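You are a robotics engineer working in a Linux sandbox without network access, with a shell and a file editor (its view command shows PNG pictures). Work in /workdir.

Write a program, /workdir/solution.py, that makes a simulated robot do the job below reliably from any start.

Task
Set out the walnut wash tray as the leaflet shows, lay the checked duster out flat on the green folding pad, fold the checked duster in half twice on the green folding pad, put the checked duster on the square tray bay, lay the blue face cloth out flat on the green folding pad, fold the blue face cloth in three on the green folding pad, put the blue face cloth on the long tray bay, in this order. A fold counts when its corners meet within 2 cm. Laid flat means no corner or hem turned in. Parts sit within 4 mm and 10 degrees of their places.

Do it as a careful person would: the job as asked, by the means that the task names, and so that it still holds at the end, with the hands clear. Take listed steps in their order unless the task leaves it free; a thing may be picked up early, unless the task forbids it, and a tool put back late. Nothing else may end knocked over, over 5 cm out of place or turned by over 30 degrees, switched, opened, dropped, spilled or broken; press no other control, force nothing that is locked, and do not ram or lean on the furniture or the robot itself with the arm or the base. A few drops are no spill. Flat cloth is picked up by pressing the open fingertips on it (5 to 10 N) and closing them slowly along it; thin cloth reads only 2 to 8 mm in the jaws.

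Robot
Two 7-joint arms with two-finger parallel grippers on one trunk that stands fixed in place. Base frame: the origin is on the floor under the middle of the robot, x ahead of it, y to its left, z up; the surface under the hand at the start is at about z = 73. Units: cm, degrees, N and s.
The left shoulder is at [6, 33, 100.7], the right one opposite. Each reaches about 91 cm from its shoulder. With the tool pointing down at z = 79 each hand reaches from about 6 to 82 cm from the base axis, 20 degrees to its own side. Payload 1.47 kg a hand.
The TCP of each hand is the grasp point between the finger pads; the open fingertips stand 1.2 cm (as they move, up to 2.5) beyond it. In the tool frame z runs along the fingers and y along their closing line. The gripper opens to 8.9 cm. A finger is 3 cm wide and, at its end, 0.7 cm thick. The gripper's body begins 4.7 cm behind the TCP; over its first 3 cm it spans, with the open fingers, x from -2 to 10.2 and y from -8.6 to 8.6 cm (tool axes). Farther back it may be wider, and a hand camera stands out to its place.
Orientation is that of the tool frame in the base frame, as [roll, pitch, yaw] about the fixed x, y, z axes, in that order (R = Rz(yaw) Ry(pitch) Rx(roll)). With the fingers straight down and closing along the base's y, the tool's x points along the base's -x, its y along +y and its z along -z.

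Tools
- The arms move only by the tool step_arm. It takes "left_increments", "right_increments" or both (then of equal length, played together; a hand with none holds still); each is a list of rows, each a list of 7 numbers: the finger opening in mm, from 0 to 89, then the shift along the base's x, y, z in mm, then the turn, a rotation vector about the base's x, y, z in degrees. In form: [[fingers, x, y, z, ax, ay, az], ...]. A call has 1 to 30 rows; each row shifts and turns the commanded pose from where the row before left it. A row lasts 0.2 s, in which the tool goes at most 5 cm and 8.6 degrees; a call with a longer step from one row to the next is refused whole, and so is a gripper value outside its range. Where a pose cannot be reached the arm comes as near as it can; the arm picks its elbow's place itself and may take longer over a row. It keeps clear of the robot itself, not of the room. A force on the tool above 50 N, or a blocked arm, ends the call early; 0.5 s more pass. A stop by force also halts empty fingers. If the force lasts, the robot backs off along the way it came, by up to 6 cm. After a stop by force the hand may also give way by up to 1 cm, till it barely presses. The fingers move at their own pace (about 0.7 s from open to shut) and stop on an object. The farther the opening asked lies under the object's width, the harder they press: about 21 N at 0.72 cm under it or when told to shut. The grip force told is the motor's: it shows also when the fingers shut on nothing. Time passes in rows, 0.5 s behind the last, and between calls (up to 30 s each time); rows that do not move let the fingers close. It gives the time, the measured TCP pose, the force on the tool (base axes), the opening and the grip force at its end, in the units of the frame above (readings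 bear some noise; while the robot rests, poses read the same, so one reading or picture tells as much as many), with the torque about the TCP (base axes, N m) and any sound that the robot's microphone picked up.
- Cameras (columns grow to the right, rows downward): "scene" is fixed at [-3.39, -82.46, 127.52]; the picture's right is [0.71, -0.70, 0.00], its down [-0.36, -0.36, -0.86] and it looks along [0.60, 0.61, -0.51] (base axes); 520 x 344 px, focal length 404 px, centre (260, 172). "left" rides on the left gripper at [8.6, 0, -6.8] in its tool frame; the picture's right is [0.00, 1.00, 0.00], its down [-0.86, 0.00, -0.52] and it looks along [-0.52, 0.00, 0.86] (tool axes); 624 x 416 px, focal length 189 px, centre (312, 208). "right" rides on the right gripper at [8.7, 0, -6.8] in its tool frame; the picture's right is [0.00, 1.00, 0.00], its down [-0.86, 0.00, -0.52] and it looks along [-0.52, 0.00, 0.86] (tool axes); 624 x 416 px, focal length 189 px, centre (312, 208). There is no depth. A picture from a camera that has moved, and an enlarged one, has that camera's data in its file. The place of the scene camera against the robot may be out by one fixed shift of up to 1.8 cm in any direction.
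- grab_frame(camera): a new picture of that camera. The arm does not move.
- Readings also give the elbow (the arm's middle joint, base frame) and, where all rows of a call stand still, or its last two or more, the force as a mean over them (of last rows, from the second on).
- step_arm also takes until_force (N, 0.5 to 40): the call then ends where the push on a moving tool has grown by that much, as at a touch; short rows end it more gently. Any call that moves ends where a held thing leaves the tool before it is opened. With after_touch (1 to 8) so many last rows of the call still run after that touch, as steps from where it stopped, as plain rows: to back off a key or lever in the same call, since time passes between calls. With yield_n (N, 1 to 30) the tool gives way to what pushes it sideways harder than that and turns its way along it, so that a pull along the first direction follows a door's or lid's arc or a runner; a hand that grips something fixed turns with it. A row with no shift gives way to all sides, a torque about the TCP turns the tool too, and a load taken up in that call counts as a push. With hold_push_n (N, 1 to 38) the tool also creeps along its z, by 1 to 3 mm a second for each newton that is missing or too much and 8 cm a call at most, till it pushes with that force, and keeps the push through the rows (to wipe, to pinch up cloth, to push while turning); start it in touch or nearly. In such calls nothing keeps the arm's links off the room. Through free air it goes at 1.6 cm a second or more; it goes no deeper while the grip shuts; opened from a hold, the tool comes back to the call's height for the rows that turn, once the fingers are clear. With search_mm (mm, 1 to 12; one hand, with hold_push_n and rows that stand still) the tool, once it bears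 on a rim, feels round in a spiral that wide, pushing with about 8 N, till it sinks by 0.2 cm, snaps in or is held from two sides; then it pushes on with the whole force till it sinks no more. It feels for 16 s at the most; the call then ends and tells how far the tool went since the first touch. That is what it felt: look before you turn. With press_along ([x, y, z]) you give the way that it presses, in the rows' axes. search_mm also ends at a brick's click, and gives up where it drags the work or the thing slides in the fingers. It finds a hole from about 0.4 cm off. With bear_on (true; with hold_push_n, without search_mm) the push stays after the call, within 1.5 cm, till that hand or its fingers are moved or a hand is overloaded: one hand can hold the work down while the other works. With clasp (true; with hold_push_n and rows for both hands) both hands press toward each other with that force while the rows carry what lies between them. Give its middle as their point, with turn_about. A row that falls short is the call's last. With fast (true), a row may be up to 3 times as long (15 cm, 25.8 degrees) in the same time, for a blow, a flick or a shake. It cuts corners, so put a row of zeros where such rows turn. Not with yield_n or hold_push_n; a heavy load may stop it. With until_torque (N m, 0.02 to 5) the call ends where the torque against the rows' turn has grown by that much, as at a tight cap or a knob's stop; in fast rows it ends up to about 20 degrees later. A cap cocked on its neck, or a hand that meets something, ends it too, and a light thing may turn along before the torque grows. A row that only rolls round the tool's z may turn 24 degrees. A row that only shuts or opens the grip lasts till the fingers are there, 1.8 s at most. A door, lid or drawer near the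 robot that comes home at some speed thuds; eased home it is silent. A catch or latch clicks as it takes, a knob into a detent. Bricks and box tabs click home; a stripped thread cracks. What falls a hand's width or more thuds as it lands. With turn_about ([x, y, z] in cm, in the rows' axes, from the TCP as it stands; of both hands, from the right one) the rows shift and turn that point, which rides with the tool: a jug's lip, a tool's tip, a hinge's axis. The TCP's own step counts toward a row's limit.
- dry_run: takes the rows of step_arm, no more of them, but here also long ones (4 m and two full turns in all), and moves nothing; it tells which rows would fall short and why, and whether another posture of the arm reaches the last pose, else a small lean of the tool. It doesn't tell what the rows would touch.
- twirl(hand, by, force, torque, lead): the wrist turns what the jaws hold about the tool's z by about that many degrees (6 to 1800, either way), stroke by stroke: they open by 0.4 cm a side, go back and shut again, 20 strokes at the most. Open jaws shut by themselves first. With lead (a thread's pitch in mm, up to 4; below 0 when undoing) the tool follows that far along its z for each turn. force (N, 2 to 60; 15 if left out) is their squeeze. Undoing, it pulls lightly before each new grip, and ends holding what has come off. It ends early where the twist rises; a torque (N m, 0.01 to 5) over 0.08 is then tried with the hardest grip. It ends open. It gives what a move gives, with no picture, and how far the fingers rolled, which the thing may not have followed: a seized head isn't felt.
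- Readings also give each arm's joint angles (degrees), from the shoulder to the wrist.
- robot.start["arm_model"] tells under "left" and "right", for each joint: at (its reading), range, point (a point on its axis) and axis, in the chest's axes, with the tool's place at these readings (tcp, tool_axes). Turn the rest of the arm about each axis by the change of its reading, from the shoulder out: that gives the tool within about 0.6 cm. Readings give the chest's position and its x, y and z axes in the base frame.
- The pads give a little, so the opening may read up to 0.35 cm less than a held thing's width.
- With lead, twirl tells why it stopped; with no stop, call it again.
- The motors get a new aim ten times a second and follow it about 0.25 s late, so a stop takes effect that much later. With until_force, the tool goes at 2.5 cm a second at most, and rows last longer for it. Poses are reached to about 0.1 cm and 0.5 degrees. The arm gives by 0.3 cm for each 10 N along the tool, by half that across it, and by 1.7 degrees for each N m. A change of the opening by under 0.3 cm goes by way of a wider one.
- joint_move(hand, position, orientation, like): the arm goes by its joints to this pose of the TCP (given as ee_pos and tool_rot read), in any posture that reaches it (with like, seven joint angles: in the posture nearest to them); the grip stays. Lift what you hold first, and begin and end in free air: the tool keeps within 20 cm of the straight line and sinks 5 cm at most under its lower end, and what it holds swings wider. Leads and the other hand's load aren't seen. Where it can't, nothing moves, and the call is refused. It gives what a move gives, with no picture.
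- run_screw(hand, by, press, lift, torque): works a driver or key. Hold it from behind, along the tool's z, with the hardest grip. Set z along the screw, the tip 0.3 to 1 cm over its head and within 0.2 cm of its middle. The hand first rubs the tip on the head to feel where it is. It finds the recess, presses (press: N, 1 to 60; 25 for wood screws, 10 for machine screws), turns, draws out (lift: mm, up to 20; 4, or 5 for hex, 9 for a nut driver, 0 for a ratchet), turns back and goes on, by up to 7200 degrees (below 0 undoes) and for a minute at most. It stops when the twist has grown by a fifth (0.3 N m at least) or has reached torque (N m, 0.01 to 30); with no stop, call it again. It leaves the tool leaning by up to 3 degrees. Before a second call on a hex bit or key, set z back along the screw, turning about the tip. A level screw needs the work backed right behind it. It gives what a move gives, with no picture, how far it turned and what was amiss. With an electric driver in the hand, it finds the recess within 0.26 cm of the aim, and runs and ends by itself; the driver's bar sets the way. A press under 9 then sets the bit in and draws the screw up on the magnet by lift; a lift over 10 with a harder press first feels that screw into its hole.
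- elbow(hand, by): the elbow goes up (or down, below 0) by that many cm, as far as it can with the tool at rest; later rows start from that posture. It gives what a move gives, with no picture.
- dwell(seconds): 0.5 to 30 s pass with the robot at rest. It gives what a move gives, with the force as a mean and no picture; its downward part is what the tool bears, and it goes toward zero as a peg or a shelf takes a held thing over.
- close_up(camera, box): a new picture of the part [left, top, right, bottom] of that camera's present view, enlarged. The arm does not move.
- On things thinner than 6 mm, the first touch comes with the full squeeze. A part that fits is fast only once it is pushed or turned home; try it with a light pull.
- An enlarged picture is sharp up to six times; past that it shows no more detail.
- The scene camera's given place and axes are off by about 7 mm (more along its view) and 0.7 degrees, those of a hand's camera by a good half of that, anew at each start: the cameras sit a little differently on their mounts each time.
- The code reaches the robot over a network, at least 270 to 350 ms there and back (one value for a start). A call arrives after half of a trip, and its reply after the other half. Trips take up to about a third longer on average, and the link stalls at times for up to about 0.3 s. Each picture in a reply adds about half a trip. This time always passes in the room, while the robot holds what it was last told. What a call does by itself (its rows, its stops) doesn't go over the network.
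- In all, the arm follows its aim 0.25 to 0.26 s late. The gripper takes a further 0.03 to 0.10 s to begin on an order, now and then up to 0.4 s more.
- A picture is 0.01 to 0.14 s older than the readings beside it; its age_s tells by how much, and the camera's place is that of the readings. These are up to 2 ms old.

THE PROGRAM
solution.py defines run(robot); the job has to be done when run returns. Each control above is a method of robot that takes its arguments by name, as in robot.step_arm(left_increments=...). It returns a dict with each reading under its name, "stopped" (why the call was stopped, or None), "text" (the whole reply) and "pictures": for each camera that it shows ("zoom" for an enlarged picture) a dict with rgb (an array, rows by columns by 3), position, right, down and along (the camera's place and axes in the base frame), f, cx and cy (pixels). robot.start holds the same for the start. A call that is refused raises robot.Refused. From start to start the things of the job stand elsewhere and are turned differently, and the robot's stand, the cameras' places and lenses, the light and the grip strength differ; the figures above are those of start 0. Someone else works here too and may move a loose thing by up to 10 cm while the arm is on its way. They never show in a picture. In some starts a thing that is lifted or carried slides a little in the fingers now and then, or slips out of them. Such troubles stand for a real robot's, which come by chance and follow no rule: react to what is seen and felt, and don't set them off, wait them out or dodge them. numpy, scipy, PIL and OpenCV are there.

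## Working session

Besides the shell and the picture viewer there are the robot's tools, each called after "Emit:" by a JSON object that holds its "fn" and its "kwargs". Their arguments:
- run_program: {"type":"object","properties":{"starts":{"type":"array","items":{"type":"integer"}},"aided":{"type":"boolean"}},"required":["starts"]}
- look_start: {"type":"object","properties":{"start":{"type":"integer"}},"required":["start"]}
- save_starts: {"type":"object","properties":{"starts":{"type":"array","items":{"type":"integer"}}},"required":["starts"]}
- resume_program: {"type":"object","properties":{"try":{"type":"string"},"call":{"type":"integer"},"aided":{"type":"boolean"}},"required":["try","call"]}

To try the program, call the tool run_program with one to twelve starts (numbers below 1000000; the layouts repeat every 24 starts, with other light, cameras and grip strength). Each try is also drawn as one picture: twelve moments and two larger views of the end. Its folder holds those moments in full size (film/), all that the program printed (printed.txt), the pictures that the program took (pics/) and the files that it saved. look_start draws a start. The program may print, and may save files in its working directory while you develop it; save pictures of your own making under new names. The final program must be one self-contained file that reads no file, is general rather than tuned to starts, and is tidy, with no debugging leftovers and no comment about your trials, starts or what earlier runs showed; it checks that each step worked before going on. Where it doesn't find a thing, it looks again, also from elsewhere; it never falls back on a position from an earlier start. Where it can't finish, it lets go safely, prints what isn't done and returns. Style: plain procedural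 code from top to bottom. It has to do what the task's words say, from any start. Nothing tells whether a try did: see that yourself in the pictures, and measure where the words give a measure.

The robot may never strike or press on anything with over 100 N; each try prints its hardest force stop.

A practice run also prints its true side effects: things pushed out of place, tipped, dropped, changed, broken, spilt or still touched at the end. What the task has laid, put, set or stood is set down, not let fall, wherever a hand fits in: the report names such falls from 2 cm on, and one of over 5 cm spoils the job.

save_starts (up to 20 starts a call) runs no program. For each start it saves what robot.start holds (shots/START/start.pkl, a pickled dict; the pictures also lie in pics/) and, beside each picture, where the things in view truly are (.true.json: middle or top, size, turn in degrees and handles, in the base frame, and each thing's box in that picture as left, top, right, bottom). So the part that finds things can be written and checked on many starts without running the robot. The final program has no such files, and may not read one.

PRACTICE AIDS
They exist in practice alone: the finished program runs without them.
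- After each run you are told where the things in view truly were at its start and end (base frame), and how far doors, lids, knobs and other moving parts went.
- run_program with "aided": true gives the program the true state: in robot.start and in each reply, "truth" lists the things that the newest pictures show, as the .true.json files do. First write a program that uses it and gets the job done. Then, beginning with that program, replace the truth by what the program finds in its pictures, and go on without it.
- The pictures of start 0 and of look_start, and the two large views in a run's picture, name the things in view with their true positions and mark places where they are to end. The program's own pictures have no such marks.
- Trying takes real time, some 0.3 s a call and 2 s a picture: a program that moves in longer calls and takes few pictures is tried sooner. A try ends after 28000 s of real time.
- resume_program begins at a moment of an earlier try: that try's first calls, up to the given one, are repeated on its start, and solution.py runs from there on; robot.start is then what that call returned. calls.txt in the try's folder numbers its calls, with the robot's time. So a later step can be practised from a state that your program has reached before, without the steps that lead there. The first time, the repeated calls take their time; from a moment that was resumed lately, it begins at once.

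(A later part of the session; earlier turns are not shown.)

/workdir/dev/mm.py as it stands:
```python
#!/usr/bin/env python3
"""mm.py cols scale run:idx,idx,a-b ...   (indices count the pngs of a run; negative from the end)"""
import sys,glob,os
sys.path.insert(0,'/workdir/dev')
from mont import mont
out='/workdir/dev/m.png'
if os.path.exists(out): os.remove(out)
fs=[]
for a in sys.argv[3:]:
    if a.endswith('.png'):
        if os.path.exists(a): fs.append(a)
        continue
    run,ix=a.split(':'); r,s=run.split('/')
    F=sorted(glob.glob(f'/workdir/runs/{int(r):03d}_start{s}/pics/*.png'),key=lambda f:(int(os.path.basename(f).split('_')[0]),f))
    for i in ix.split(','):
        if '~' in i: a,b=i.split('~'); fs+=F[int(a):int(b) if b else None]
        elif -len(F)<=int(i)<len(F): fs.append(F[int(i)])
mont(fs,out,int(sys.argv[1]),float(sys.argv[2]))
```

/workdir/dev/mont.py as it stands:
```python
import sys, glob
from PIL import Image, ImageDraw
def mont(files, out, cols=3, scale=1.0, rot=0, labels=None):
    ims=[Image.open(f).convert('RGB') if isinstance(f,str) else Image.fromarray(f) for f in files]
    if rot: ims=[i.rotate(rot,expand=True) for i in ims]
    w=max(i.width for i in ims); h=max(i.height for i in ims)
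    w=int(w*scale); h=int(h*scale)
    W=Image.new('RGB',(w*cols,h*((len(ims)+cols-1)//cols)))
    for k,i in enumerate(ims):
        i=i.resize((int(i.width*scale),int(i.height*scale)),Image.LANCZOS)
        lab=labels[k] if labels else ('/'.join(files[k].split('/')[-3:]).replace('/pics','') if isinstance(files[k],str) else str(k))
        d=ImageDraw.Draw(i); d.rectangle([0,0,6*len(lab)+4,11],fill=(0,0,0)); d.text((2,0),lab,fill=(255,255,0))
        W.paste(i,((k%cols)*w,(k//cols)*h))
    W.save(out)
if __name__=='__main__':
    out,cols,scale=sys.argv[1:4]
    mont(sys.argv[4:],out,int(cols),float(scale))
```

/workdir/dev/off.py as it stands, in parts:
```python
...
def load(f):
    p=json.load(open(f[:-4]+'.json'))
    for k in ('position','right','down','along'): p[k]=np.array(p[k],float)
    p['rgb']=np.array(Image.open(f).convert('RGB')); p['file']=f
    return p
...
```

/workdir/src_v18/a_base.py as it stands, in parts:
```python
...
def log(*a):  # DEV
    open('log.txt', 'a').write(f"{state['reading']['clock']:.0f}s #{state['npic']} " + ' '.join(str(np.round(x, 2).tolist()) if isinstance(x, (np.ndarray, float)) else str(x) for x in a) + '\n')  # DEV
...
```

View /workdir/dev/m.png

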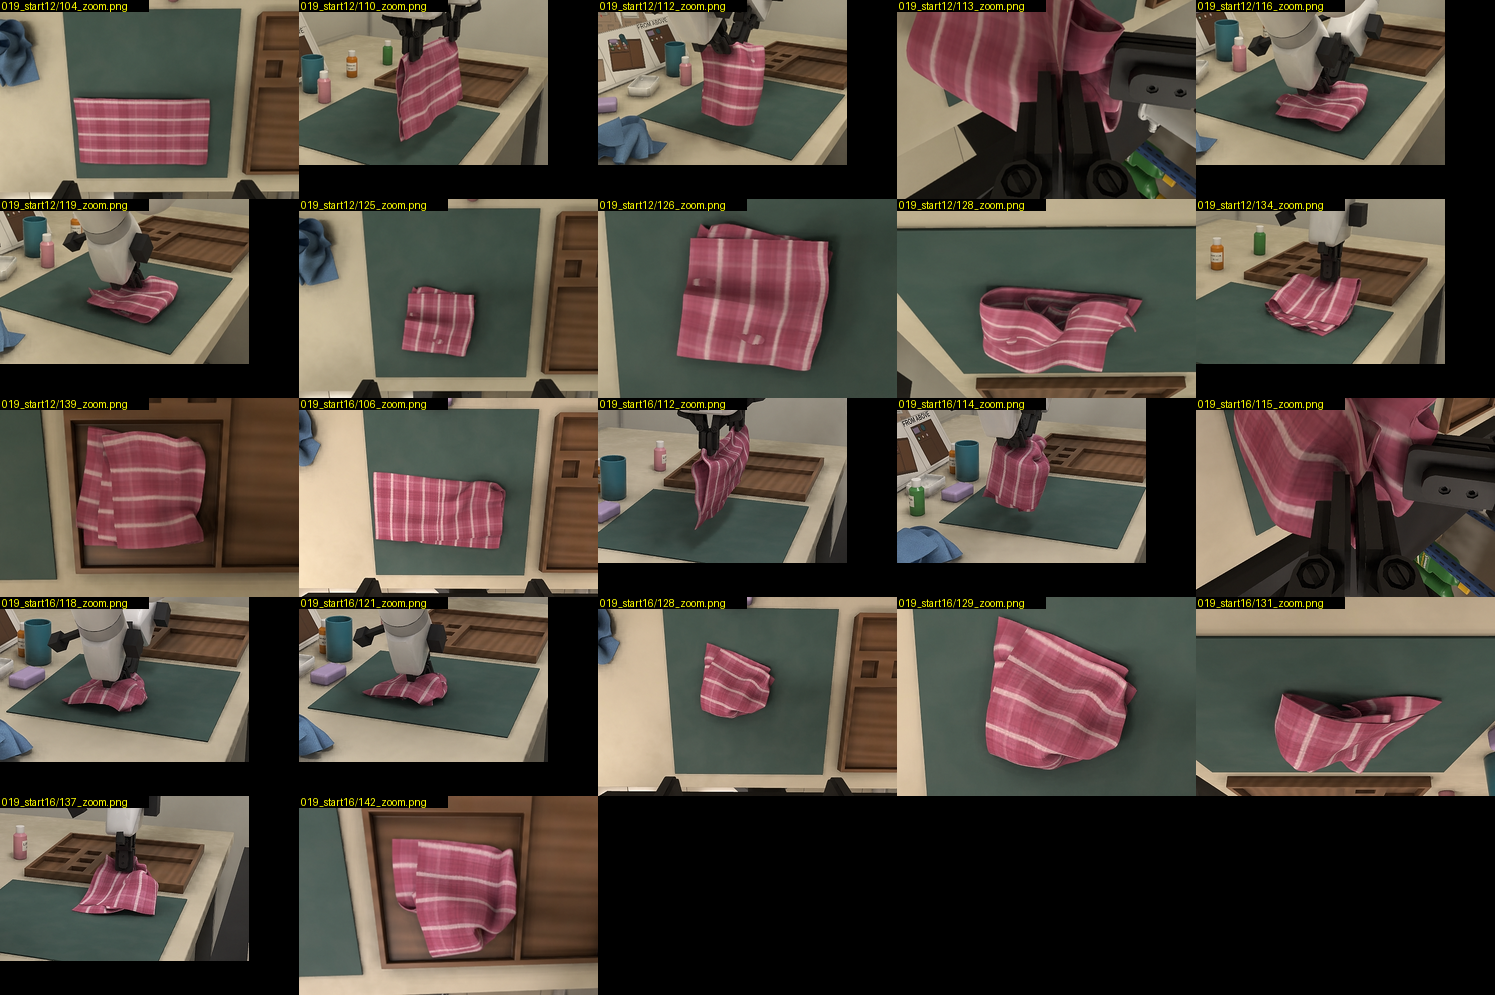

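```bash
cd /workdir; for s in 1 6 10 12; do echo "== $s"; awk '/BLUE/{exit} {print}' runs/019_start$s/log.txt | grep -A12 FOLD | grep -E "LOOK|TRUE|pinched" | sed 's/ K .*//' | cut -c1-200; done; python3 dev/mm.py 4 0.6 19/1:28,29,30,31 19/6:30,31,32,33; python3 - <<'E'
import pickle
R=pickle.load(open('/workdir/runs/019_start1/log.pkl','rb'))
for r in R[::-1]:
    ts=[t for t in r.get('truth') or [] if 'duster' in t['name']]
    if ts: print(ts[0]); break
E
```

```text
== 1
210s #22 [pinched] rt=518 L[49.73, 5.21, 75.95] w0.83 R[49.88, -10.73, 75.93] w0.18
243s #28 LOOK area 196 sides [13.8, 14.5, 13.5, 14.3] gaps [0.2, 0.2, 0.8, 0.2] mid [-5.2, 2.5]
243s #28 TRUE [[-11.6, 9.3, 0.1], [-11.8, -4.4, 0.9], [1.8, -4.6, 0.1], [1.9, 9.0, 0.1]] top 2.4
257s #30 [pinched] rt=678 L[39.99, 31.39, 103.98] w8.9 R[41.79, 1.09, 76.14] w0.5
272s #32 LOOK area 203 sides [13.9, 13.9, 13.4, 16.3] gaps [1.0, 0.3, 0.1, 0.3] mid [-6.0, -29.1]
272s #32 TRUE [[-12.5, -37.0, 0.8], [0.6, -35.6, 0.4], [1.4, -21.9, 0.4], [-12.0, -21.1, 1.1]] top 3.0
== 6
193s #23 [pinched] rt=476 L[41.54, 1.36, 75.98] w0.21 R[41.7, -12.97, 75.96] w0.22
231s #30 LOOK area 202 sides [13.6, 14.5, 14.8, 14.1] gaps [0.2, 0.1, 1.1, 0.2] mid [1.7, 2.3]
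231s #30 TRUE [[-5.5, -4.3, 0.7], [7.7, -5.1, 1.7], [9.6, 8.0, 0.2], [-4.8, 9.2, 1.5]] top 2.4
245s #32 [pinched] rt=681 L[35.32, 26.42, 103.94] w8.88 R[38.14, -3.88, 76.15] w1.26
261s #34 LOOK area 193 sides [13.1, 13.8, 14.1, 14.6] gaps [0.4, 0.2, 0.4, 0.5] mid [-5.7, -30.5]
261s #34 TRUE [[-12.7, -36.4, 1.6], [0.5, -37.8, 0.4], [1.8, -24.2, 0.7], [-11.9, -23.1, 0.5]] top 2.6
== 10
323s #27 [pinched] rt=909 L[42.69, 17.76, 75.94] w0.24 R[42.19, 2.36, 75.94] w0.6
363s #34 LOOK area 197 sides [14.4, 13.7, 13.8, 14.3] gaps [0.2, 0.1, 0.2, 0.1] mid [-4.8, 2.4]
363s #34 TRUE [[-11.1, 9.3, 0.6], [-11.3, -4.5, 0.7], [2.1, -4.6, 0.6], [2.2, 9.1, 0.2]] top 2.9
378s #36 [pinched] rt=1132 L[39.98, 41.56, 103.96] w8.91 R[41.04, 6.96, 76.1] w0.69
391s #38 LOOK area 239 sides [25.4, 24.0, 11.4, 12.2] gaps [0.3, 9.8, 0.2, 0.4] mid [-6.0, -26.9]
391s #38 TRUE [[-14.7, -23.2, 0.9], [-9.2, -36.6, 0.9], [3.0, -24.8, 1.9], [-6.0, -15.4, 0.1]] top 3.1
== 12
199s #23 [pinched] rt=527 L[50.29, 11.01, 75.94] w0.27 R[50.0, -12.66, 75.95] w0.22
214s #24 LOOK area 394 sides [14.0, 28.2, 14.2, 27.8] gaps [0.3, 0.3, 0.0, 0.4] mid [-6.8, 1.9]
214s #24 TRUE [[-13.2, 15.7, 0.4], [-13.7, -11.7, 0.6], [0.1, -11.7, 0.1], [0.3, 15.6, 1.4]] top 1.5
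222s #24 [pinched] rt=607 L[48.87, 9.08, 75.97] w0.45 R[48.76, -8.11, 76.4] w0.51
253s #30 LOOK area 189 sides [12.9, 13.9, 14.0, 14.5] gaps [0.5, 0.6, 0.9, 0.3] mid [-4.8, 2.6]
253s #30 TRUE [[-11.8, -3.0, 1.1], [0.5, -4.3, 3.1], [2.5, 7.6, 0.1], [-10.3, 10.3, 1.4]] top 3.4
266s #32 [pinched] rt=786 L[39.94, 31.61, 103.88] w8.89 R[42.4, 1.95, 76.12] w0.6
282s #34 LOOK area 200 sides [12.8, 14.0, 14.5, 16.0] gaps [0.6, 1.0, 0.0, 1.3] mid [-5.6, -29.0]
282s #34 TRUE [[-11.6, -36.4, 2.1], [-0.0, -35.7, 1.3], [1.5, -22.9, 0.9], [-12.2, -21.3, 0.4]] top 4.4
{'name': 'checked duster', 'centre': [44.1, -30.3, 74.1], 'corners': [[38.1, -38.5, 74.1], [51.2, -37.2, 73.7], [52.0, -23.4, 73.7], [38.6, -22.6, 74.4]], 'top_z': 76.1}
```

View /workdir/dev/m.png

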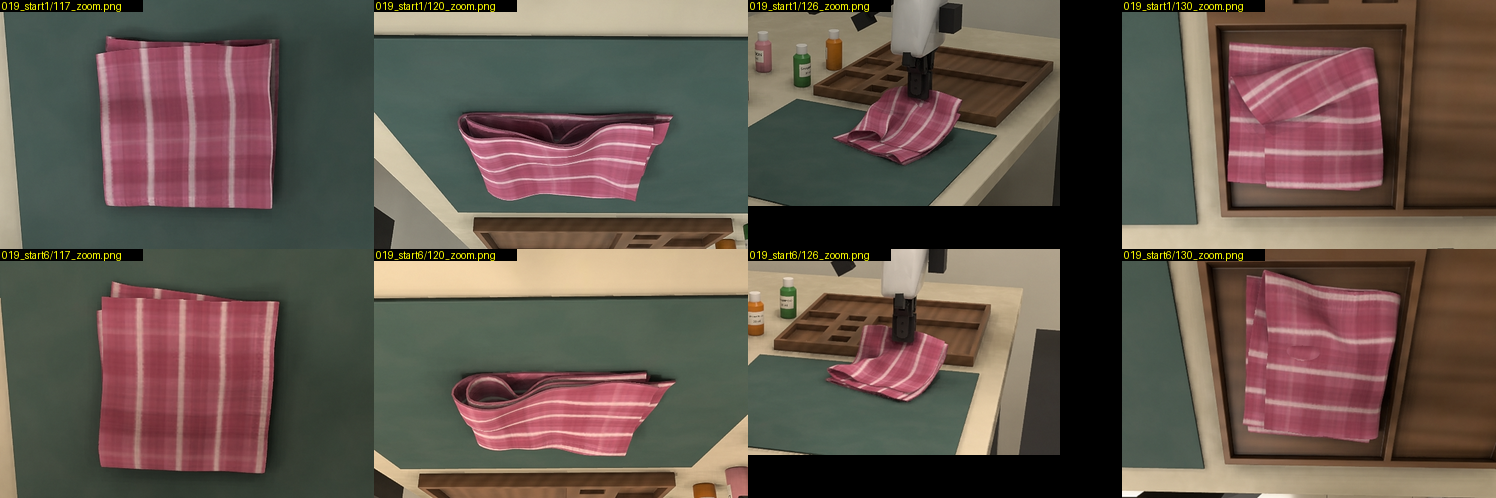

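```bash
cd /workdir; python3 dev/mm.py 6 0.4 19/10:52,53,56 19/11:61,62,65 19/12:48,49,52 19/15:55,56,59 19/16:48,49,52 19/2:56,57,60 19/3:50,51,54 19/4:64,65,68 19/6:49,50,53 19/9:54,55,58
```

```text
(no output)
```

View /workdir/dev/m.png

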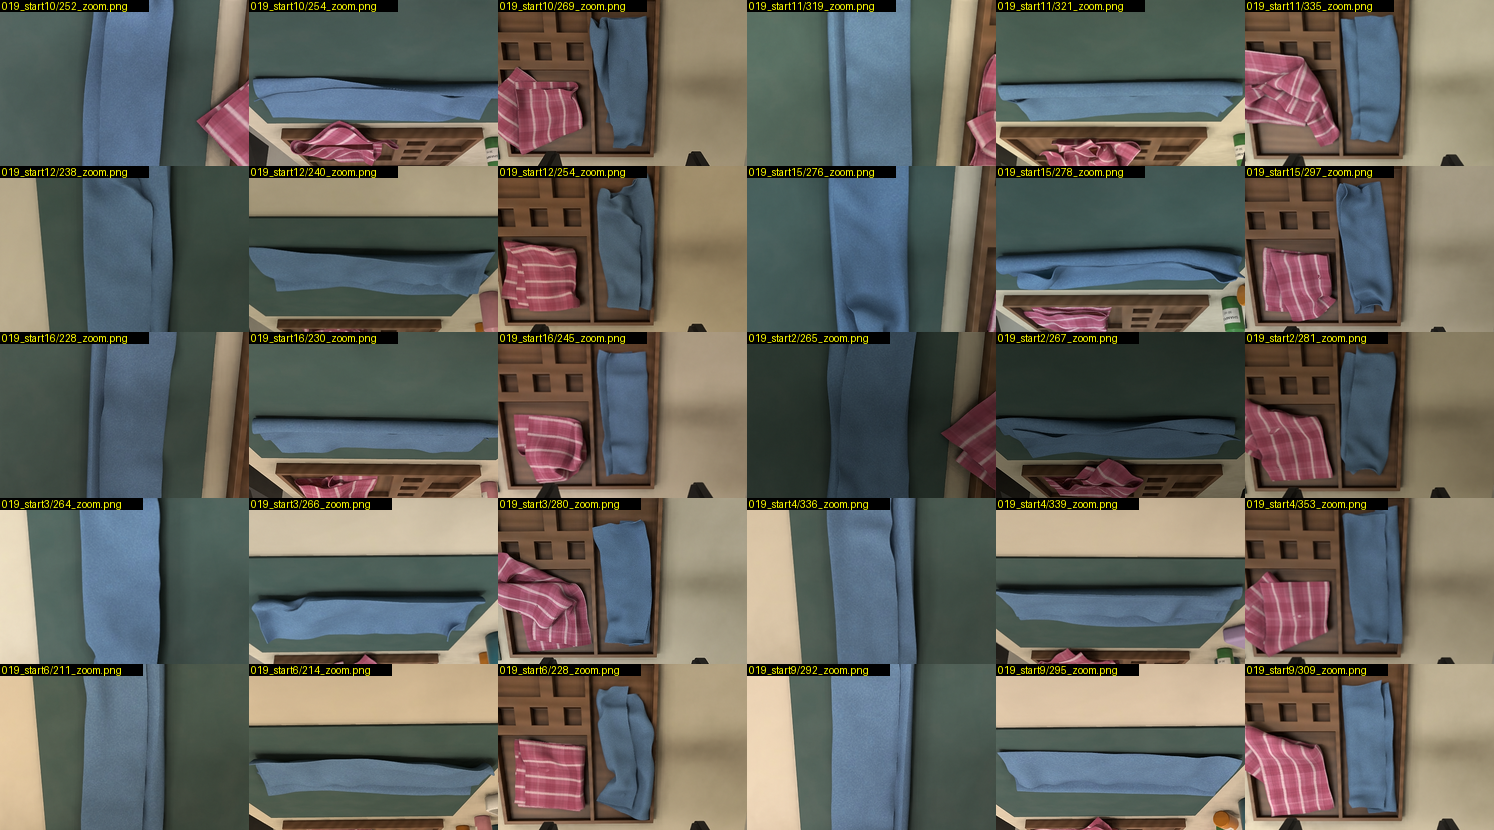

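```bash
cd /workdir; cat > dev/z.py <<'E'
import re,sys,glob,numpy as np
for d in sorted(glob.glob(f'/workdir/runs/{sys.argv[1]}_start*')):
    L=open(d+'/log.txt').read().split('BLUE')
    if len(L)<2: continue
    L=L[1].split('\n'); 
    for i,l in enumerate(L):
        if 'FOLD' not in l: continue
        T0=[x for x in L[:i] if 'TRUE' in x][-1]; T1=[x for x in L[i:] if 'TRUE' in x]
        if not T1: continue
        q0=np.array(eval(T0.split('TRUE')[1].split('top')[0])); q1=np.array(eval(T1[0].split('TRUE')[1].split('top')[0]))
        s=np.sign(q1[:,1].mean()-q0[:,1].mean())
        def ends(q):
            q=q[np.argsort(q[:,0])]; return [np.sort(s*q[k:k+2,1]) for k in (0,2)]
        e0,e1=ends(q0),ends(q1)
        print(d.split('start')[1],'s',s,' | '.join('L=%.1f c-b=%.1f w=%.1f'%(a[1]-a[0],b[1]-a[1],b[1]-b[0]) for a,b in zip(e0,e1)),'z',q1[:,2],T1[0].split('top')[1])
E
python3 dev/z.py 019; python3 - <<'E'
S=[1,4,10,6,12,16,9,2,3,11,15,13]
print({s:(3.0,2.4)[k%2] for k,s in enumerate(S)})
E
python3 dev/mm.py 5 0.48 19/10:51,56 19/11:60,65 19/12:47,52 19/16:47,52 19/2:55,60 19/4:63,68 19/6:48,53 19/9:53,58
```

```text
1 s 1.0 L=23.2 c-b=-1.8 w=7.3 | L=23.4 c-b=-3.0 w=9.1 z [0.9 0.1 1.  0.9]  2.9
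10 s -1.0 L=24.8 c-b=-1.7 w=9.7 | L=24.5 c-b=-0.9 w=9.5 z [1.1 0.1 0.1 0.4]  2.7
11 s -1.0 L=25.4 c-b=-0.7 w=10.1 | L=25.3 c-b=-1.4 w=9.0 z [0.1 0.9 1.  0.1]  1.9
12 s 1.0 L=24.9 c-b=-0.9 w=9.9 | L=25.1 c-b=-1.4 w=10.3 z [0.1 0.4 0.3 0.1]  3.6
15 s -1.0 L=23.8 c-b=-1.0 w=8.7 | L=23.2 c-b=-0.5 w=7.9 z [1.6 0.7 0.6 3.2]  3.5
16 s -1.0 L=25.5 c-b=-1.2 w=9.2 | L=24.9 c-b=-0.7 w=9.5 z [0.9 0.1 0.1 0.2]  1.7
2 s -1.0 L=25.7 c-b=-0.8 w=10.6 | L=25.5 c-b=-0.9 w=9.6 z [0.5 1.1 0.7 0.1]  1.9
3 s 1.0 L=25.6 c-b=-2.4 w=7.0 | L=25.4 c-b=-1.6 w=8.8 z [1.2 3.4 1.7 1.3]  3.5
4 s 1.0 L=23.8 c-b=-0.7 w=9.7 | L=24.4 c-b=-0.2 w=10.4 z [0.9 0.2 0.5 0.4]  1.7
6 s 1.0 L=24.6 c-b=-0.8 w=9.8 | L=24.7 c-b=-1.7 w=8.8 z [1.5 0.1 0.9 1.2]  1.6
9 s 1.0 L=25.7 c-b=-1.0 w=9.9 | L=25.4 c-b=-1.4 w=9.1 z [0.2 0.1 0.7 0.3]  1.7
{1: 3.0, 4: 2.4, 10: 3.0, 6: 2.4, 12: 3.0, 16: 2.4, 9: 3.0, 2: 2.4, 3: 3.0, 11: 2.4, 15: 3.0, 13: 2.4}
```

View /workdir/dev/m.png

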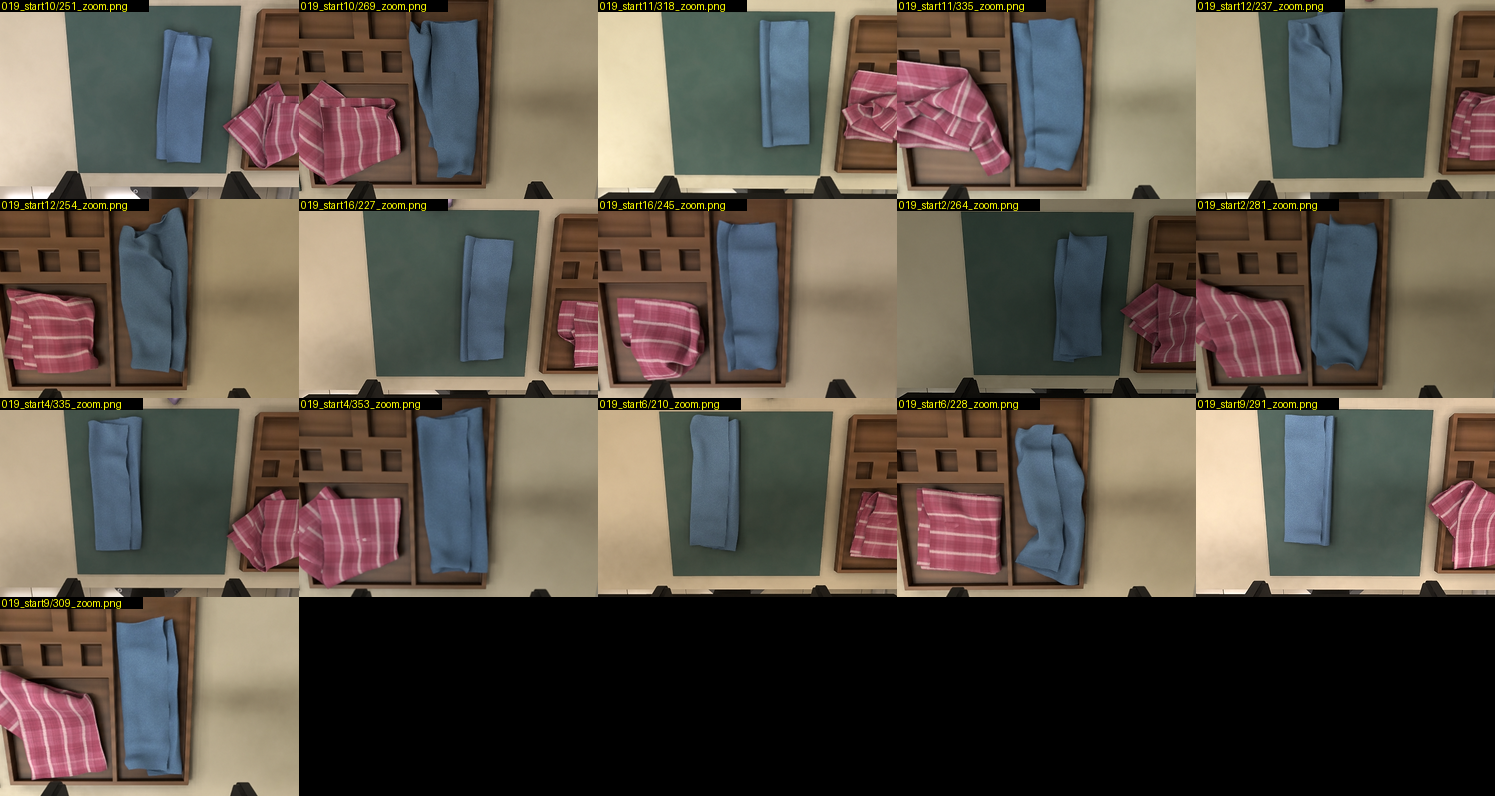

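```bash
cd /workdir; python3 - <<'E'
import pickle,numpy as np
S=pickle.load(open('shots/0/start.pkl','rb'))
print(S['arm_model']['left']['range'] if 'range' in S['arm_model']['left'] else S['arm_model']['left'])
for s in (11,6,9,13):
    R=pickle.load(open(f'runs/019_start{s}/log.pkl','rb'))
    for i,r in enumerate(R):
        if r.get('stopped') and 'blocked' in r['stopped'] or (s==9 and 205<r.get('clock',0)<213) or (s==13 and 'joint 1' in r['text']):
            for q in (R[i-1],r):
                if 'left_ee_pos' in q: print(s,q['clock'],q['left_ee_pos'],q['left_joint angles'],q['right_ee_pos'],q['right_joint angles'])
            print('   ',r['text'][:260].replace('\n',' | '))
E
for s in 1 2 11 13; do echo == $s; sed -n '/BLUE/,$p' runs/019_start$s/log.txt | grep -B6 -m1 TROUBLE | cut -c1-170; done
```

```text
[[-175.0, 175.0], [-116.0, 118.0], [-175.0, 175.0], [-3.0, 181.0], [-175.0, 175.0], [-95.0, 178.0], [-175.0, 175.0]]
11 195.5 [33.39, 21.43, 76.58] [-52.5, -28.7, 86.4, 159.9, 55.8, 35.7, 76.1] [34.27, -1.04, 76.51] [14.5, 17.0, 32.4, 137.4, -18.7, 29.5, 149.5]
11 199.9 [30.95, 17.26, 76.25] [-42.5, -28.4, 86.8, 161.0, 59.5, 33.9, 78.8] [28.79, -2.83, 75.94] [15.9, 10.1, 34.7, 148.4, -14.7, 23.2, 153.6]
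    clock: 199.9 | left_ee_pos: [30.95, 17.26, 76.25] | left_tool_rot: [179.1, 1.4, 88.7] | left_wrist_force: [0.2, 0.9, -0.9] | left_wrist_torque: [0.03, -0.01, 0.02] | left_width: 0.01 | left_grasp_force: 22.6 | left_joint angles: [-42.5, -28.4, 86.8, 161.0, 59.5, 33.9, 78.8]
6 165.6 [37.88, 6.89, 76.66] [12.6, 13.3, 25.5, 140.8, -12.6, 27.9, 128.4] [33.78, -15.5, 76.34] [-54.0, -41.4, 95.0, 152.2, 65.4, 46.6, 86.3]
6 170.8 [28.86, 5.28, 75.93] [20.9, 6.2, 28.2, 152.5, -9.0, 21.5, 147.3] [29.99, -15.65, 76.37] [-39.2, -38.2, 88.3, 160.5, 69.1, 41.3, 75.8]
    clock: 170.8 | left_ee_pos: [28.86, 5.28, 75.93] | left_tool_rot: [179.2, 0.4, 90.0] | left_wrist_force: [0.4, -1.0, 1.3] | left_wrist_torque: [-0.03, 0.01, 0.0] | left_width: 0.0 | left_grasp_force: 22.7 | left_joint angles: [20.9, 6.2, 28.2, 152.5, -9.0, 21.5, 147.3] | left
9 205.2 [33.63, 1.14, 76.77] [27.6, 13.9, 20.5, 139.0, -10.2, 28.4, 155.5] [37.03, -21.53, 76.48] [-69.9, -14.1, 96.4, 155.9, 33.2, 26.4, 77.6]
    clock: 205.2 | left_ee_pos: [33.63, 1.14, 76.77] | left_tool_rot: [-180.0, 0.0, 99.0] | left_wrist_force: [0.2, -0.4, 0.2] | left_wrist_torque: [0.01, 0.02, 0.03] | left_width: 0.0 | left_grasp_force: 22.7 | left_joint angles: [27.6, 13.9, 20.5, 139.0, -10.2, 28.4, 155.5] | l
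9 205.2 [33.63, 1.14, 76.77] [27.6, 13.9, 20.5, 139.0, -10.2, 28.4, 155.5] [37.03, -21.53, 76.48] [-69.9, -14.1, 96.4, 155.9, 33.2, 26.4, 77.6]
9 209.8 [28.83, 5.05, 75.88] [25.7, 6.2, 23.8, 152.4, -6.6, 21.1, 145.6] [30.03, -16.84, 76.42] [-33.0, -20.7, 78.7, 164.0, 50.3, 26.6, 87.9]
    clock: 209.8 | left_ee_pos: [28.83, 5.05, 75.88] | left_tool_rot: [179.5, 0.8, 90.2] | left_wrist_force: [2.9, -2.2, 7.7] | left_wrist_torque: [-0.02, -0.06, 0.01] | left_width: 0.0 | left_grasp_force: 23.4 | left_joint angles: [25.7, 6.2, 23.8, 152.4, -6.6, 21.1, 145.6] | le
9 209.8 [28.83, 5.05, 75.88] [25.7, 6.2, 23.8, 152.4, -6.6, 21.1, 145.6] [30.03, -16.84, 76.42] [-33.0, -20.7, 78.7, 164.0, 50.3, 26.6, 87.9]
9 211.8 [28.65, 5.32, 83.58] [25.7, -8.9, 25.5, 149.8, 5.9, 38.8, 136.1] [28.6, -18.13, 83.58] [-18.9, -42.2, 57.5, 161.9, 42.9, 55.2, 91.6]
    clock: 211.8 | left_ee_pos: [28.65, 5.32, 83.58] | left_tool_rot: [-179.9, -0.4, 89.7] | left_wrist_force: [0.3, -0.9, 0.1] | left_wrist_torque: [0.0, -0.04, 0.0] | left_width: 0.0 | left_grasp_force: 22.3 | left_joint angles: [25.7, -8.9, 25.5, 149.8, 5.9, 38.8, 136.1] | lef
13 652.0 [60.47, -2.19, 83.7] [41.5, 43.4, -12.3, 76.8, 9.5, 61.0, 35.9] [39.85, -5.58, 84.27] [138.1, -53.8, -89.9, 128.8, -59.8, 68.5, -106.8]
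13 655.3 [59.43, 11.04, 79.1] [23.6, 30.5, -5.1, 108.1, 26.7, 38.0, 6.5] [38.97, 6.98, 79.27] [175.5, -81.4, -90.4, 100.8, -81.4, 100.4, -92.1]
    clock: 655.3 | left_ee_pos: [59.43, 11.04, 79.1] | left_tool_rot: [165.1, 0.5, 7.8] | left_wrist_force: [-0.2, -0.5, 1.1] | left_wrist_torque: [0.04, 0.01, 0.02] | left_width: 0.27 | left_grasp_force: 28.0 | left_joint angles: [23.6, 30.5, -5.1, 108.1, 26.7, 38.0, 6.5] | left
13 655.3 [59.43, 11.04, 79.1] [23.6, 30.5, -5.1, 108.1, 26.7, 38.0, 6.5] [38.97, 6.98, 79.27] [175.5, -81.4, -90.4, 100.8, -81.4, 100.4, -92.1]
13 656.4 [59.4, 11.51, 78.56] [18.7, 30.5, -1.3, 109.8, 33.6, 36.1, -0.9] [38.96, 6.99, 79.27] [175.5, -81.4, -90.4, 100.8, -81.4, 100.4, -92.1]
    clock: 656.4 | left_ee_pos: [59.4, 11.51, 78.56] | left_tool_rot: [159.9, 0.8, 8.2] | left_wrist_force: [-0.5, -0.4, -0.1] | left_wrist_torque: [0.0, -0.02, 0.01] | left_width: 0.27 | left_grasp_force: 27.8 | left_joint angles: [18.7, 30.5, -1.3, 109.8, 33.6, 36.1, -0.9] | le
13 656.4 [59.4, 11.51, 78.56] [18.7, 30.5, -1.3, 109.8, 33.6, 36.1, -0.9] [38.96, 6.99, 79.27] [175.5, -81.4, -90.4, 100.8, -81.4, 100.4, -92.1]
13 657.6 [59.38, 11.71, 78.26] [16.0, 30.8, 0.7, 110.3, 37.0, 36.0, -5.0] [38.96, 6.98, 79.27] [175.5, -81.4, -90.4, 100.8, -81.4, 100.4, -92.1]
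    clock: 657.6 | left_ee_pos: [59.38, 11.71, 78.26] | left_tool_rot: [157.3, 1.1, 8.0] | left_wrist_force: [-0.2, 0.0, -0.4] | left_wrist_torque: [0.03, 0.03, -0.02] | left_width: 0.27 | left_grasp_force: 27.7 | left_joint angles: [16.0, 30.8, 0.7, 110.3, 37.0, 36.0, -5.0] | le
13 657.6 [59.38, 11.71, 78.26] [16.0, 30.8, 0.7, 110.3, 37.0, 36.0, -5.0] [38.96, 6.98, 79.27] [175.5, -81.4, -90.4, 100.8, -81.4, 100.4, -92.1]
13 658.6 [59.26, 11.91, 78.0] [13.8, 30.9, 2.4, 111.0, 40.2, 35.5, -8.8] [38.96, 6.98, 79.27] [175.5, -81.4, -90.4, 100.8, -81.4, 100.4, -92.1]
    clock: 658.6 | left_ee_pos: [59.26, 11.91, 78.0] | left_tool_rot: [155.0, 1.2, 7.9] | left_wrist_force: [0.7, 0.3, -0.3] | left_wrist_torque: [0.07, -0.03, 0.02] | left_width: 0.27 | left_grasp_force: 27.6 | left_joint angles: [13.8, 30.9, 2.4, 111.0, 40.2, 35.5, -8.8] | left
13 658.6 [59.26, 11.91, 78.0] [13.8, 30.9, 2.4, 111.0, 40.2, 35.5, -8.8] [38.96, 6.98, 79.27] [175.5, -81.4, -90.4, 100.8, -81.4, 100.4, -92.1]
13 659.8 [59.25, 12.23, 77.55] [10.6, 31.5, 4.7, 111.5, 44.4, 35.4, -14.0] [38.96, 7.0, 79.27] [175.5, -81.4, -90.4, 100.7, -81.4, 100.4, -92.2]
    clock: 659.8 | left_ee_pos: [59.25, 12.23, 77.55] | left_tool_rot: [151.8, 1.2, 7.7] | left_wrist_force: [-0.6, 0.1, -0.1] | left_wrist_torque: [0.01, 0.03, -0.02] | left_width: 0.27 | left_grasp_force: 27.8 | left_joint angles: [10.6, 31.5, 4.7, 111.5, 44.4, 35.4, -14.0] | l
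13 659.8 [59.25, 12.23, 77.55] [10.6, 31.5, 4.7, 111.5, 44.4, 35.4, -14.0] [38.96, 7.0, 79.27] [175.5, -81.4, -90.4, 100.7, -81.4, 100.4, -92.2]
13 661.0 [59.26, 12.52, 77.19] [7.7, 32.3, 6.6, 111.5, 48.1, 36.0, -18.6] [38.96, 6.99, 79.27] [175.5, -81.4, -90.4, 100.8, -81.4, 100.4, -92.1]
    clock: 661.0 | left_ee_pos: [59.26, 12.52, 77.19] | left_tool_rot: [148.8, 1.5, 7.6] | left_wrist_force: [-0.3, -0.7, 0.0] | left_wrist_torque: [0.01, -0.04, -0.01] | left_width: 0.27 | left_grasp_force: 27.7 | left_joint angles: [7.7, 32.3, 6.6, 111.5, 48.1, 36.0, -18.6] | l
13 661.0 [59.26, 12.52, 77.19] [7.7, 32.3, 6.6, 111.5, 48.1, 36.0, -18.6] [38.96, 6.99, 79.27] [175.5, -81.4, -90.4, 100.8, -81.4, 100.4, -92.1]
13 662.2 [59.17, 12.58, 78.34] [7.8, 30.6, 6.3, 112.1, 47.3, 37.0, -17.5] [38.96, 6.99, 79.27] [175.5, -81.4, -90.4, 100.7, -81.4, 100.4, -92.1]
    clock: 662.2 | left_ee_pos: [59.17, 12.58, 78.34] | left_tool_rot: [148.9, 1.5, 7.6] | left_wrist_force: [-0.2, -0.1, -0.8] | left_wrist_torque: [0.06, -0.01, 0.01] | left_width: 0.27 | left_grasp_force: 27.7 | left_joint angles: [7.8, 30.6, 6.3, 112.1, 47.3, 37.0, -17.5] | l
13 662.2 [59.17, 12.58, 78.34] [7.8, 30.6, 6.3, 112.1, 47.3, 37.0, -17.5] [38.96, 6.99, 79.27] [175.5, -81.4, -90.4, 100.7, -81.4, 100.4, -92.1]
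13 663.4 [58.99, 12.51, 80.47] [8.1, 27.7, 5.8, 112.8, 46.1, 38.7, -15.4] [38.96, 6.99, 79.27] [175.5, -81.4, -90.4, 100.7, -81.4, 100.4, -92.1]
    clock: 663.4 | left_ee_pos: [58.99, 12.51, 80.47] | left_tool_rot: [148.8, 1.5, 7.6] | left_wrist_force: [0.1, -0.8, 0.2] | left_wrist_torque: [0.05, 0.05, 0.03] | left_width: 0.27 | left_grasp_force: 28.1 | left_joint angles: [8.1, 27.7, 5.8, 112.8, 46.1, 38.7, -15.4] | left
13 663.4 [58.99, 12.51, 80.47] [8.1, 27.7, 5.8, 112.8, 46.1, 38.7, -15.4] [38.96, 6.99, 79.27] [175.5, -81.4, -90.4, 100.7, -81.4, 100.4, -92.1]
13 664.4 [58.8, 12.55, 82.98] [8.3, 24.4, 5.2, 113.2, 44.3, 41.1, -12.9] [39.01, 7.0, 79.3] [175.5, -81.3, -90.4, 100.7, -81.4, 100.4, -92.1]
    clock: 664.4 | left_ee_pos: [58.8, 12.55, 82.98] | left_tool_rot: [148.9, 1.5, 7.6] | left_wrist_force: [-2.0, 0.0, 0.2] | left_wrist_torque: [0.02, -0.01, 0.01] | left_width: 0.27 | left_grasp_force: 28.1 | left_joint angles: [8.3, 24.4, 5.2, 113.2, 44.3, 41.1, -12.9] | left
13 664.4 [58.8, 12.55, 82.98] [8.3, 24.4, 5.2, 113.2, 44.3, 41.1, -12.9] [39.01, 7.0, 79.3] [175.5, -81.3, -90.4, 100.7, -81.4, 100.4, -92.1]
13 665.4 [58.98, 12.47, 85.72] [8.5, 21.9, 4.5, 112.0, 41.9, 44.6, -9.7] [39.28, 6.91, 79.58] [175.3, -82.4, -89.2, 100.7, -82.6, 101.7, -92.1]
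    clock: 665.4 | left_ee_pos: [58.98, 12.47, 85.72] | left_tool_rot: [149.0, 1.9, 7.3] | left_wrist_force: [-5.2, -1.2, -1.9] | left_wrist_torque: [0.04, 0.04, -0.02] | left_width: 0.27 | left_grasp_force: 28.0 | left_joint angles: [8.5, 21.9, 4.5, 112.0, 41.9, 44.6, -9.7] | le
13 665.4 [58.98, 12.47, 85.72] [8.5, 21.9, 4.5, 112.0, 41.9, 44.6, -9.7] [39.28, 6.91, 79.58] [175.3, -82.4, -89.2, 100.7, -82.6, 101.7, -92.1]
13 666.5 [58.61, 12.23, 88.3] [8.8, 19.2, 4.1, 111.6, 40.0, 47.6, -6.9] [39.48, 6.95, 79.87] [175.3, -82.1, -89.0, 100.7, -82.8, 101.7, -91.9]
    clock: 666.5 | left_ee_pos: [58.61, 12.23, 88.3] | left_tool_rot: [149.1, 2.3, 7.1] | left_wrist_force: [-8.6, -2.3, -5.6] | left_wrist_torque: [0.07, 0.04, -0.03] | left_width: 0.27 | left_grasp_force: 27.8 | left_joint angles: [8.8, 19.2, 4.1, 111.6, 40.0, 47.6, -6.9] | lef
13 666.5 [58.61, 12.23, 88.3] [8.8, 19.2, 4.1, 111.6, 40.0, 47.6, -6.9] [39.48, 6.95, 79.87] [175.3, -82.1, -89.0, 100.7, -82.8, 101.7, -91.9]
13 667.5 [58.56, 12.02, 90.78] [8.7, 17.2, 3.9, 110.1, 38.5, 51.1, -4.7] [39.85, 6.96, 80.42] [175.2, -79.1, -90.5, 100.5, -80.7, 99.7, -91.9]
    clock: 667.5 | left_ee_pos: [58.56, 12.02, 90.78] | left_tool_rot: [148.9, 2.6, 6.5] | left_wrist_force: [-14.7, -3.3, -10.0] | left_wrist_torque: [0.1, 0.1, -0.16] | left_width: 0.27 | left_grasp_force: 28.6 | left_joint angles: [8.7, 17.2, 3.9, 110.1, 38.5, 51.1, -4.7] | le
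13 667.5 [58.56, 12.02, 90.78] [8.7, 17.2, 3.9, 110.1, 38.5, 51.1, -4.7] [39.85, 6.96, 80.42] [175.2, -79.1, -90.5, 100.5, -80.7, 99.7, -91.9]
13 668.6 [58.25, 12.05, 92.97] [8.9, 15.2, 3.4, 109.2, 36.9, 53.9, -1.6] [40.1, 6.98, 80.83] [175.1, -80.3, -89.0, 100.3, -82.0, 101.2, -91.8]
    clock: 668.6 | left_ee_pos: [58.25, 12.05, 92.97] | left_tool_rot: [149.3, 3.3, 7.1] | left_wrist_force: [-17.4, -3.6, -14.9] | left_wrist_torque: [0.09, 0.26, -0.25] | left_width: 0.27 | left_grasp_force: 27.8 | left_joint angles: [8.9, 15.2, 3.4, 109.2, 36.9, 53.9, -1.6] | 
13 668.6 [58.25, 12.05, 92.97] [8.9, 15.2, 3.4, 109.2, 36.9, 53.9, -1.6] [40.1, 6.98, 80.83] [175.1, -80.3, -89.0, 100.3, -82.0, 101.2, -91.8]
13 669.6 [57.64, 12.04, 94.48] [9.1, 13.5, 3.2, 108.8, 35.5, 56.3, 1.2] [40.19, 6.99, 81.26] [175.1, -78.0, -90.2, 100.4, -80.4, 99.8, -91.8]
    clock: 669.6 | left_ee_pos: [57.64, 12.04, 94.48] | left_tool_rot: [149.9, 4.3, 7.6] | left_wrist_force: [-19.2, -4.6, -18.1] | left_wrist_torque: [0.15, 0.22, -0.21] | left_width: 0.27 | left_grasp_force: 28.4 | left_joint angles: [9.1, 13.5, 3.2, 108.8, 35.5, 56.3, 1.2] | l
13 669.6 [57.64, 12.04, 94.48] [9.1, 13.5, 3.2, 108.8, 35.5, 56.3, 1.2] [40.19, 6.99, 81.26] [175.1, -78.0, -90.2, 100.4, -80.4, 99.8, -91.8]
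13 671.2 [56.93, 12.16, 95.27] [9.6, 11.9, 2.9, 109.2, 34.0, 57.4, 4.4] [40.48, 7.03, 81.73] [175.3, -75.7, -91.4, 99.9, -78.8, 98.5, -91.7]
    clock: 671.2 | left_ee_pos: [56.93, 12.16, 95.27] | left_tool_rot: [151.1, 5.4, 9.0] | left_wrist_force: [-3.7, -1.5, -4.2] | left_wrist_torque: [0.02, 0.06, -0.06] | left_width: 0.27 | left_grasp_force: 27.7 | left_joint angles: [9.6, 11.9, 2.9, 109.2, 34.0, 57.4, 4.4] | lef
== 1
272s #32 BLUE
278s #33 LOOK area 130 sides [12.3, 16.3, 6.4, 13.6] gaps [0.9, 2.5, 0.2, 0.2] mid [12.8, 32.5] K [(19, 38, 96, 0.7), (13, 41, 98, 3.0), (11, 41, 99, 2.6), (6, 31, 120, 3
278s #33 TRUE [[6.2, 29.7, 1.3], [13.0, 24.2, 1.9], [18.4, 37.8, 1.6], [10.8, 40.5, -0.2]] top 5.4
278s #33 HEAP
287s #33 [pinched] rt=789 L[63.66, 26.41, 76.03] w0.77 R[39.99, -34.54, 104.06] w8.87
303s #36 tip [41.01, 5.89, 110.67] len 12.93
303s #36 TROUBLE the lowest point of the cloth is not clear
== 2
367s #36 TRUE [[-1.8, 27.4, 1.4], [2.9, 19.1, 1.1], [15.3, 31.7, 0.1], [6.8, 37.5, -0.2]] top 4.9
367s #36 HEAP
381s #36 [pinched] rt=1030 L[42.78, 31.38, 76.03] w0.64 R[35.7, -24.44, 103.88] w8.84
397s #39 tip [36.53, 12.98, 103.19] len 18.7
403s #39 [took] rt=1134 L[37.71, 8.86, 121.41] w0.38 R[36.62, 12.3, 104.02] w0.24
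418s #42 tip [-42.85, -35.21, 68.16] len 106.39
418s #42 TROUBLE the lowest point of the cloth is not clear
== 11
491s #44 BLUE
498s #45 LOOK area 138 sides [11.5, 17.2, 6.6, 14.6] gaps [0.5, 2.4, 0.0, 0.3] mid [17.3, 31.9] K [(24, 38, 90, 1.0), (15, 40, 96, 0.8), (10, 30, 106, 2.8), (10, 29, 138,
498s #45 TRUE [[10.0, 29.1, -0.2], [17.3, 23.7, 2.4], [23.6, 37.7, 1.1], [14.9, 40.9, -0.2]] top 5.0
498s #45 HEAP
513s #45 [pinched] rt=1426 L[58.01, 35.6, 76.01] w0.69 R[35.71, -24.46, 104.05] w8.88
530s #48 tip [38.59, 14.4, 109.99] len 13.07
530s #48 TROUBLE the lowest point of the cloth is not clear
== 13
432s #40 tip [45.05, -8.96, 102.3] len 20.79
438s #40 [took] rt=1292 L[42.16, -1.29, 121.41] w0.31 R[44.89, -9.65, 103.09] w0.01
445s #43 tip [45.17, -8.61, 102.18] len 20.8
450s #43 [took] rt=1344 L[42.16, -1.29, 121.41] w0.31 R[45.02, -7.67, 103.42] w0.01
458s #46 tip [45.07, -8.54, 102.2] len 20.74
462s #46 [took] rt=1397 L[42.16, -1.3, 121.42] w0.31 R[44.99, -6.38, 104.08] w0.0
464s #46 TROUBLE no corner was caught
```

```bash
cd /workdir; python3 dev/mm.py 6 0.4 19/1:33~36 19/2:39~42 19/11:45~48 19/13:40~46
```

```text
(no output)
```

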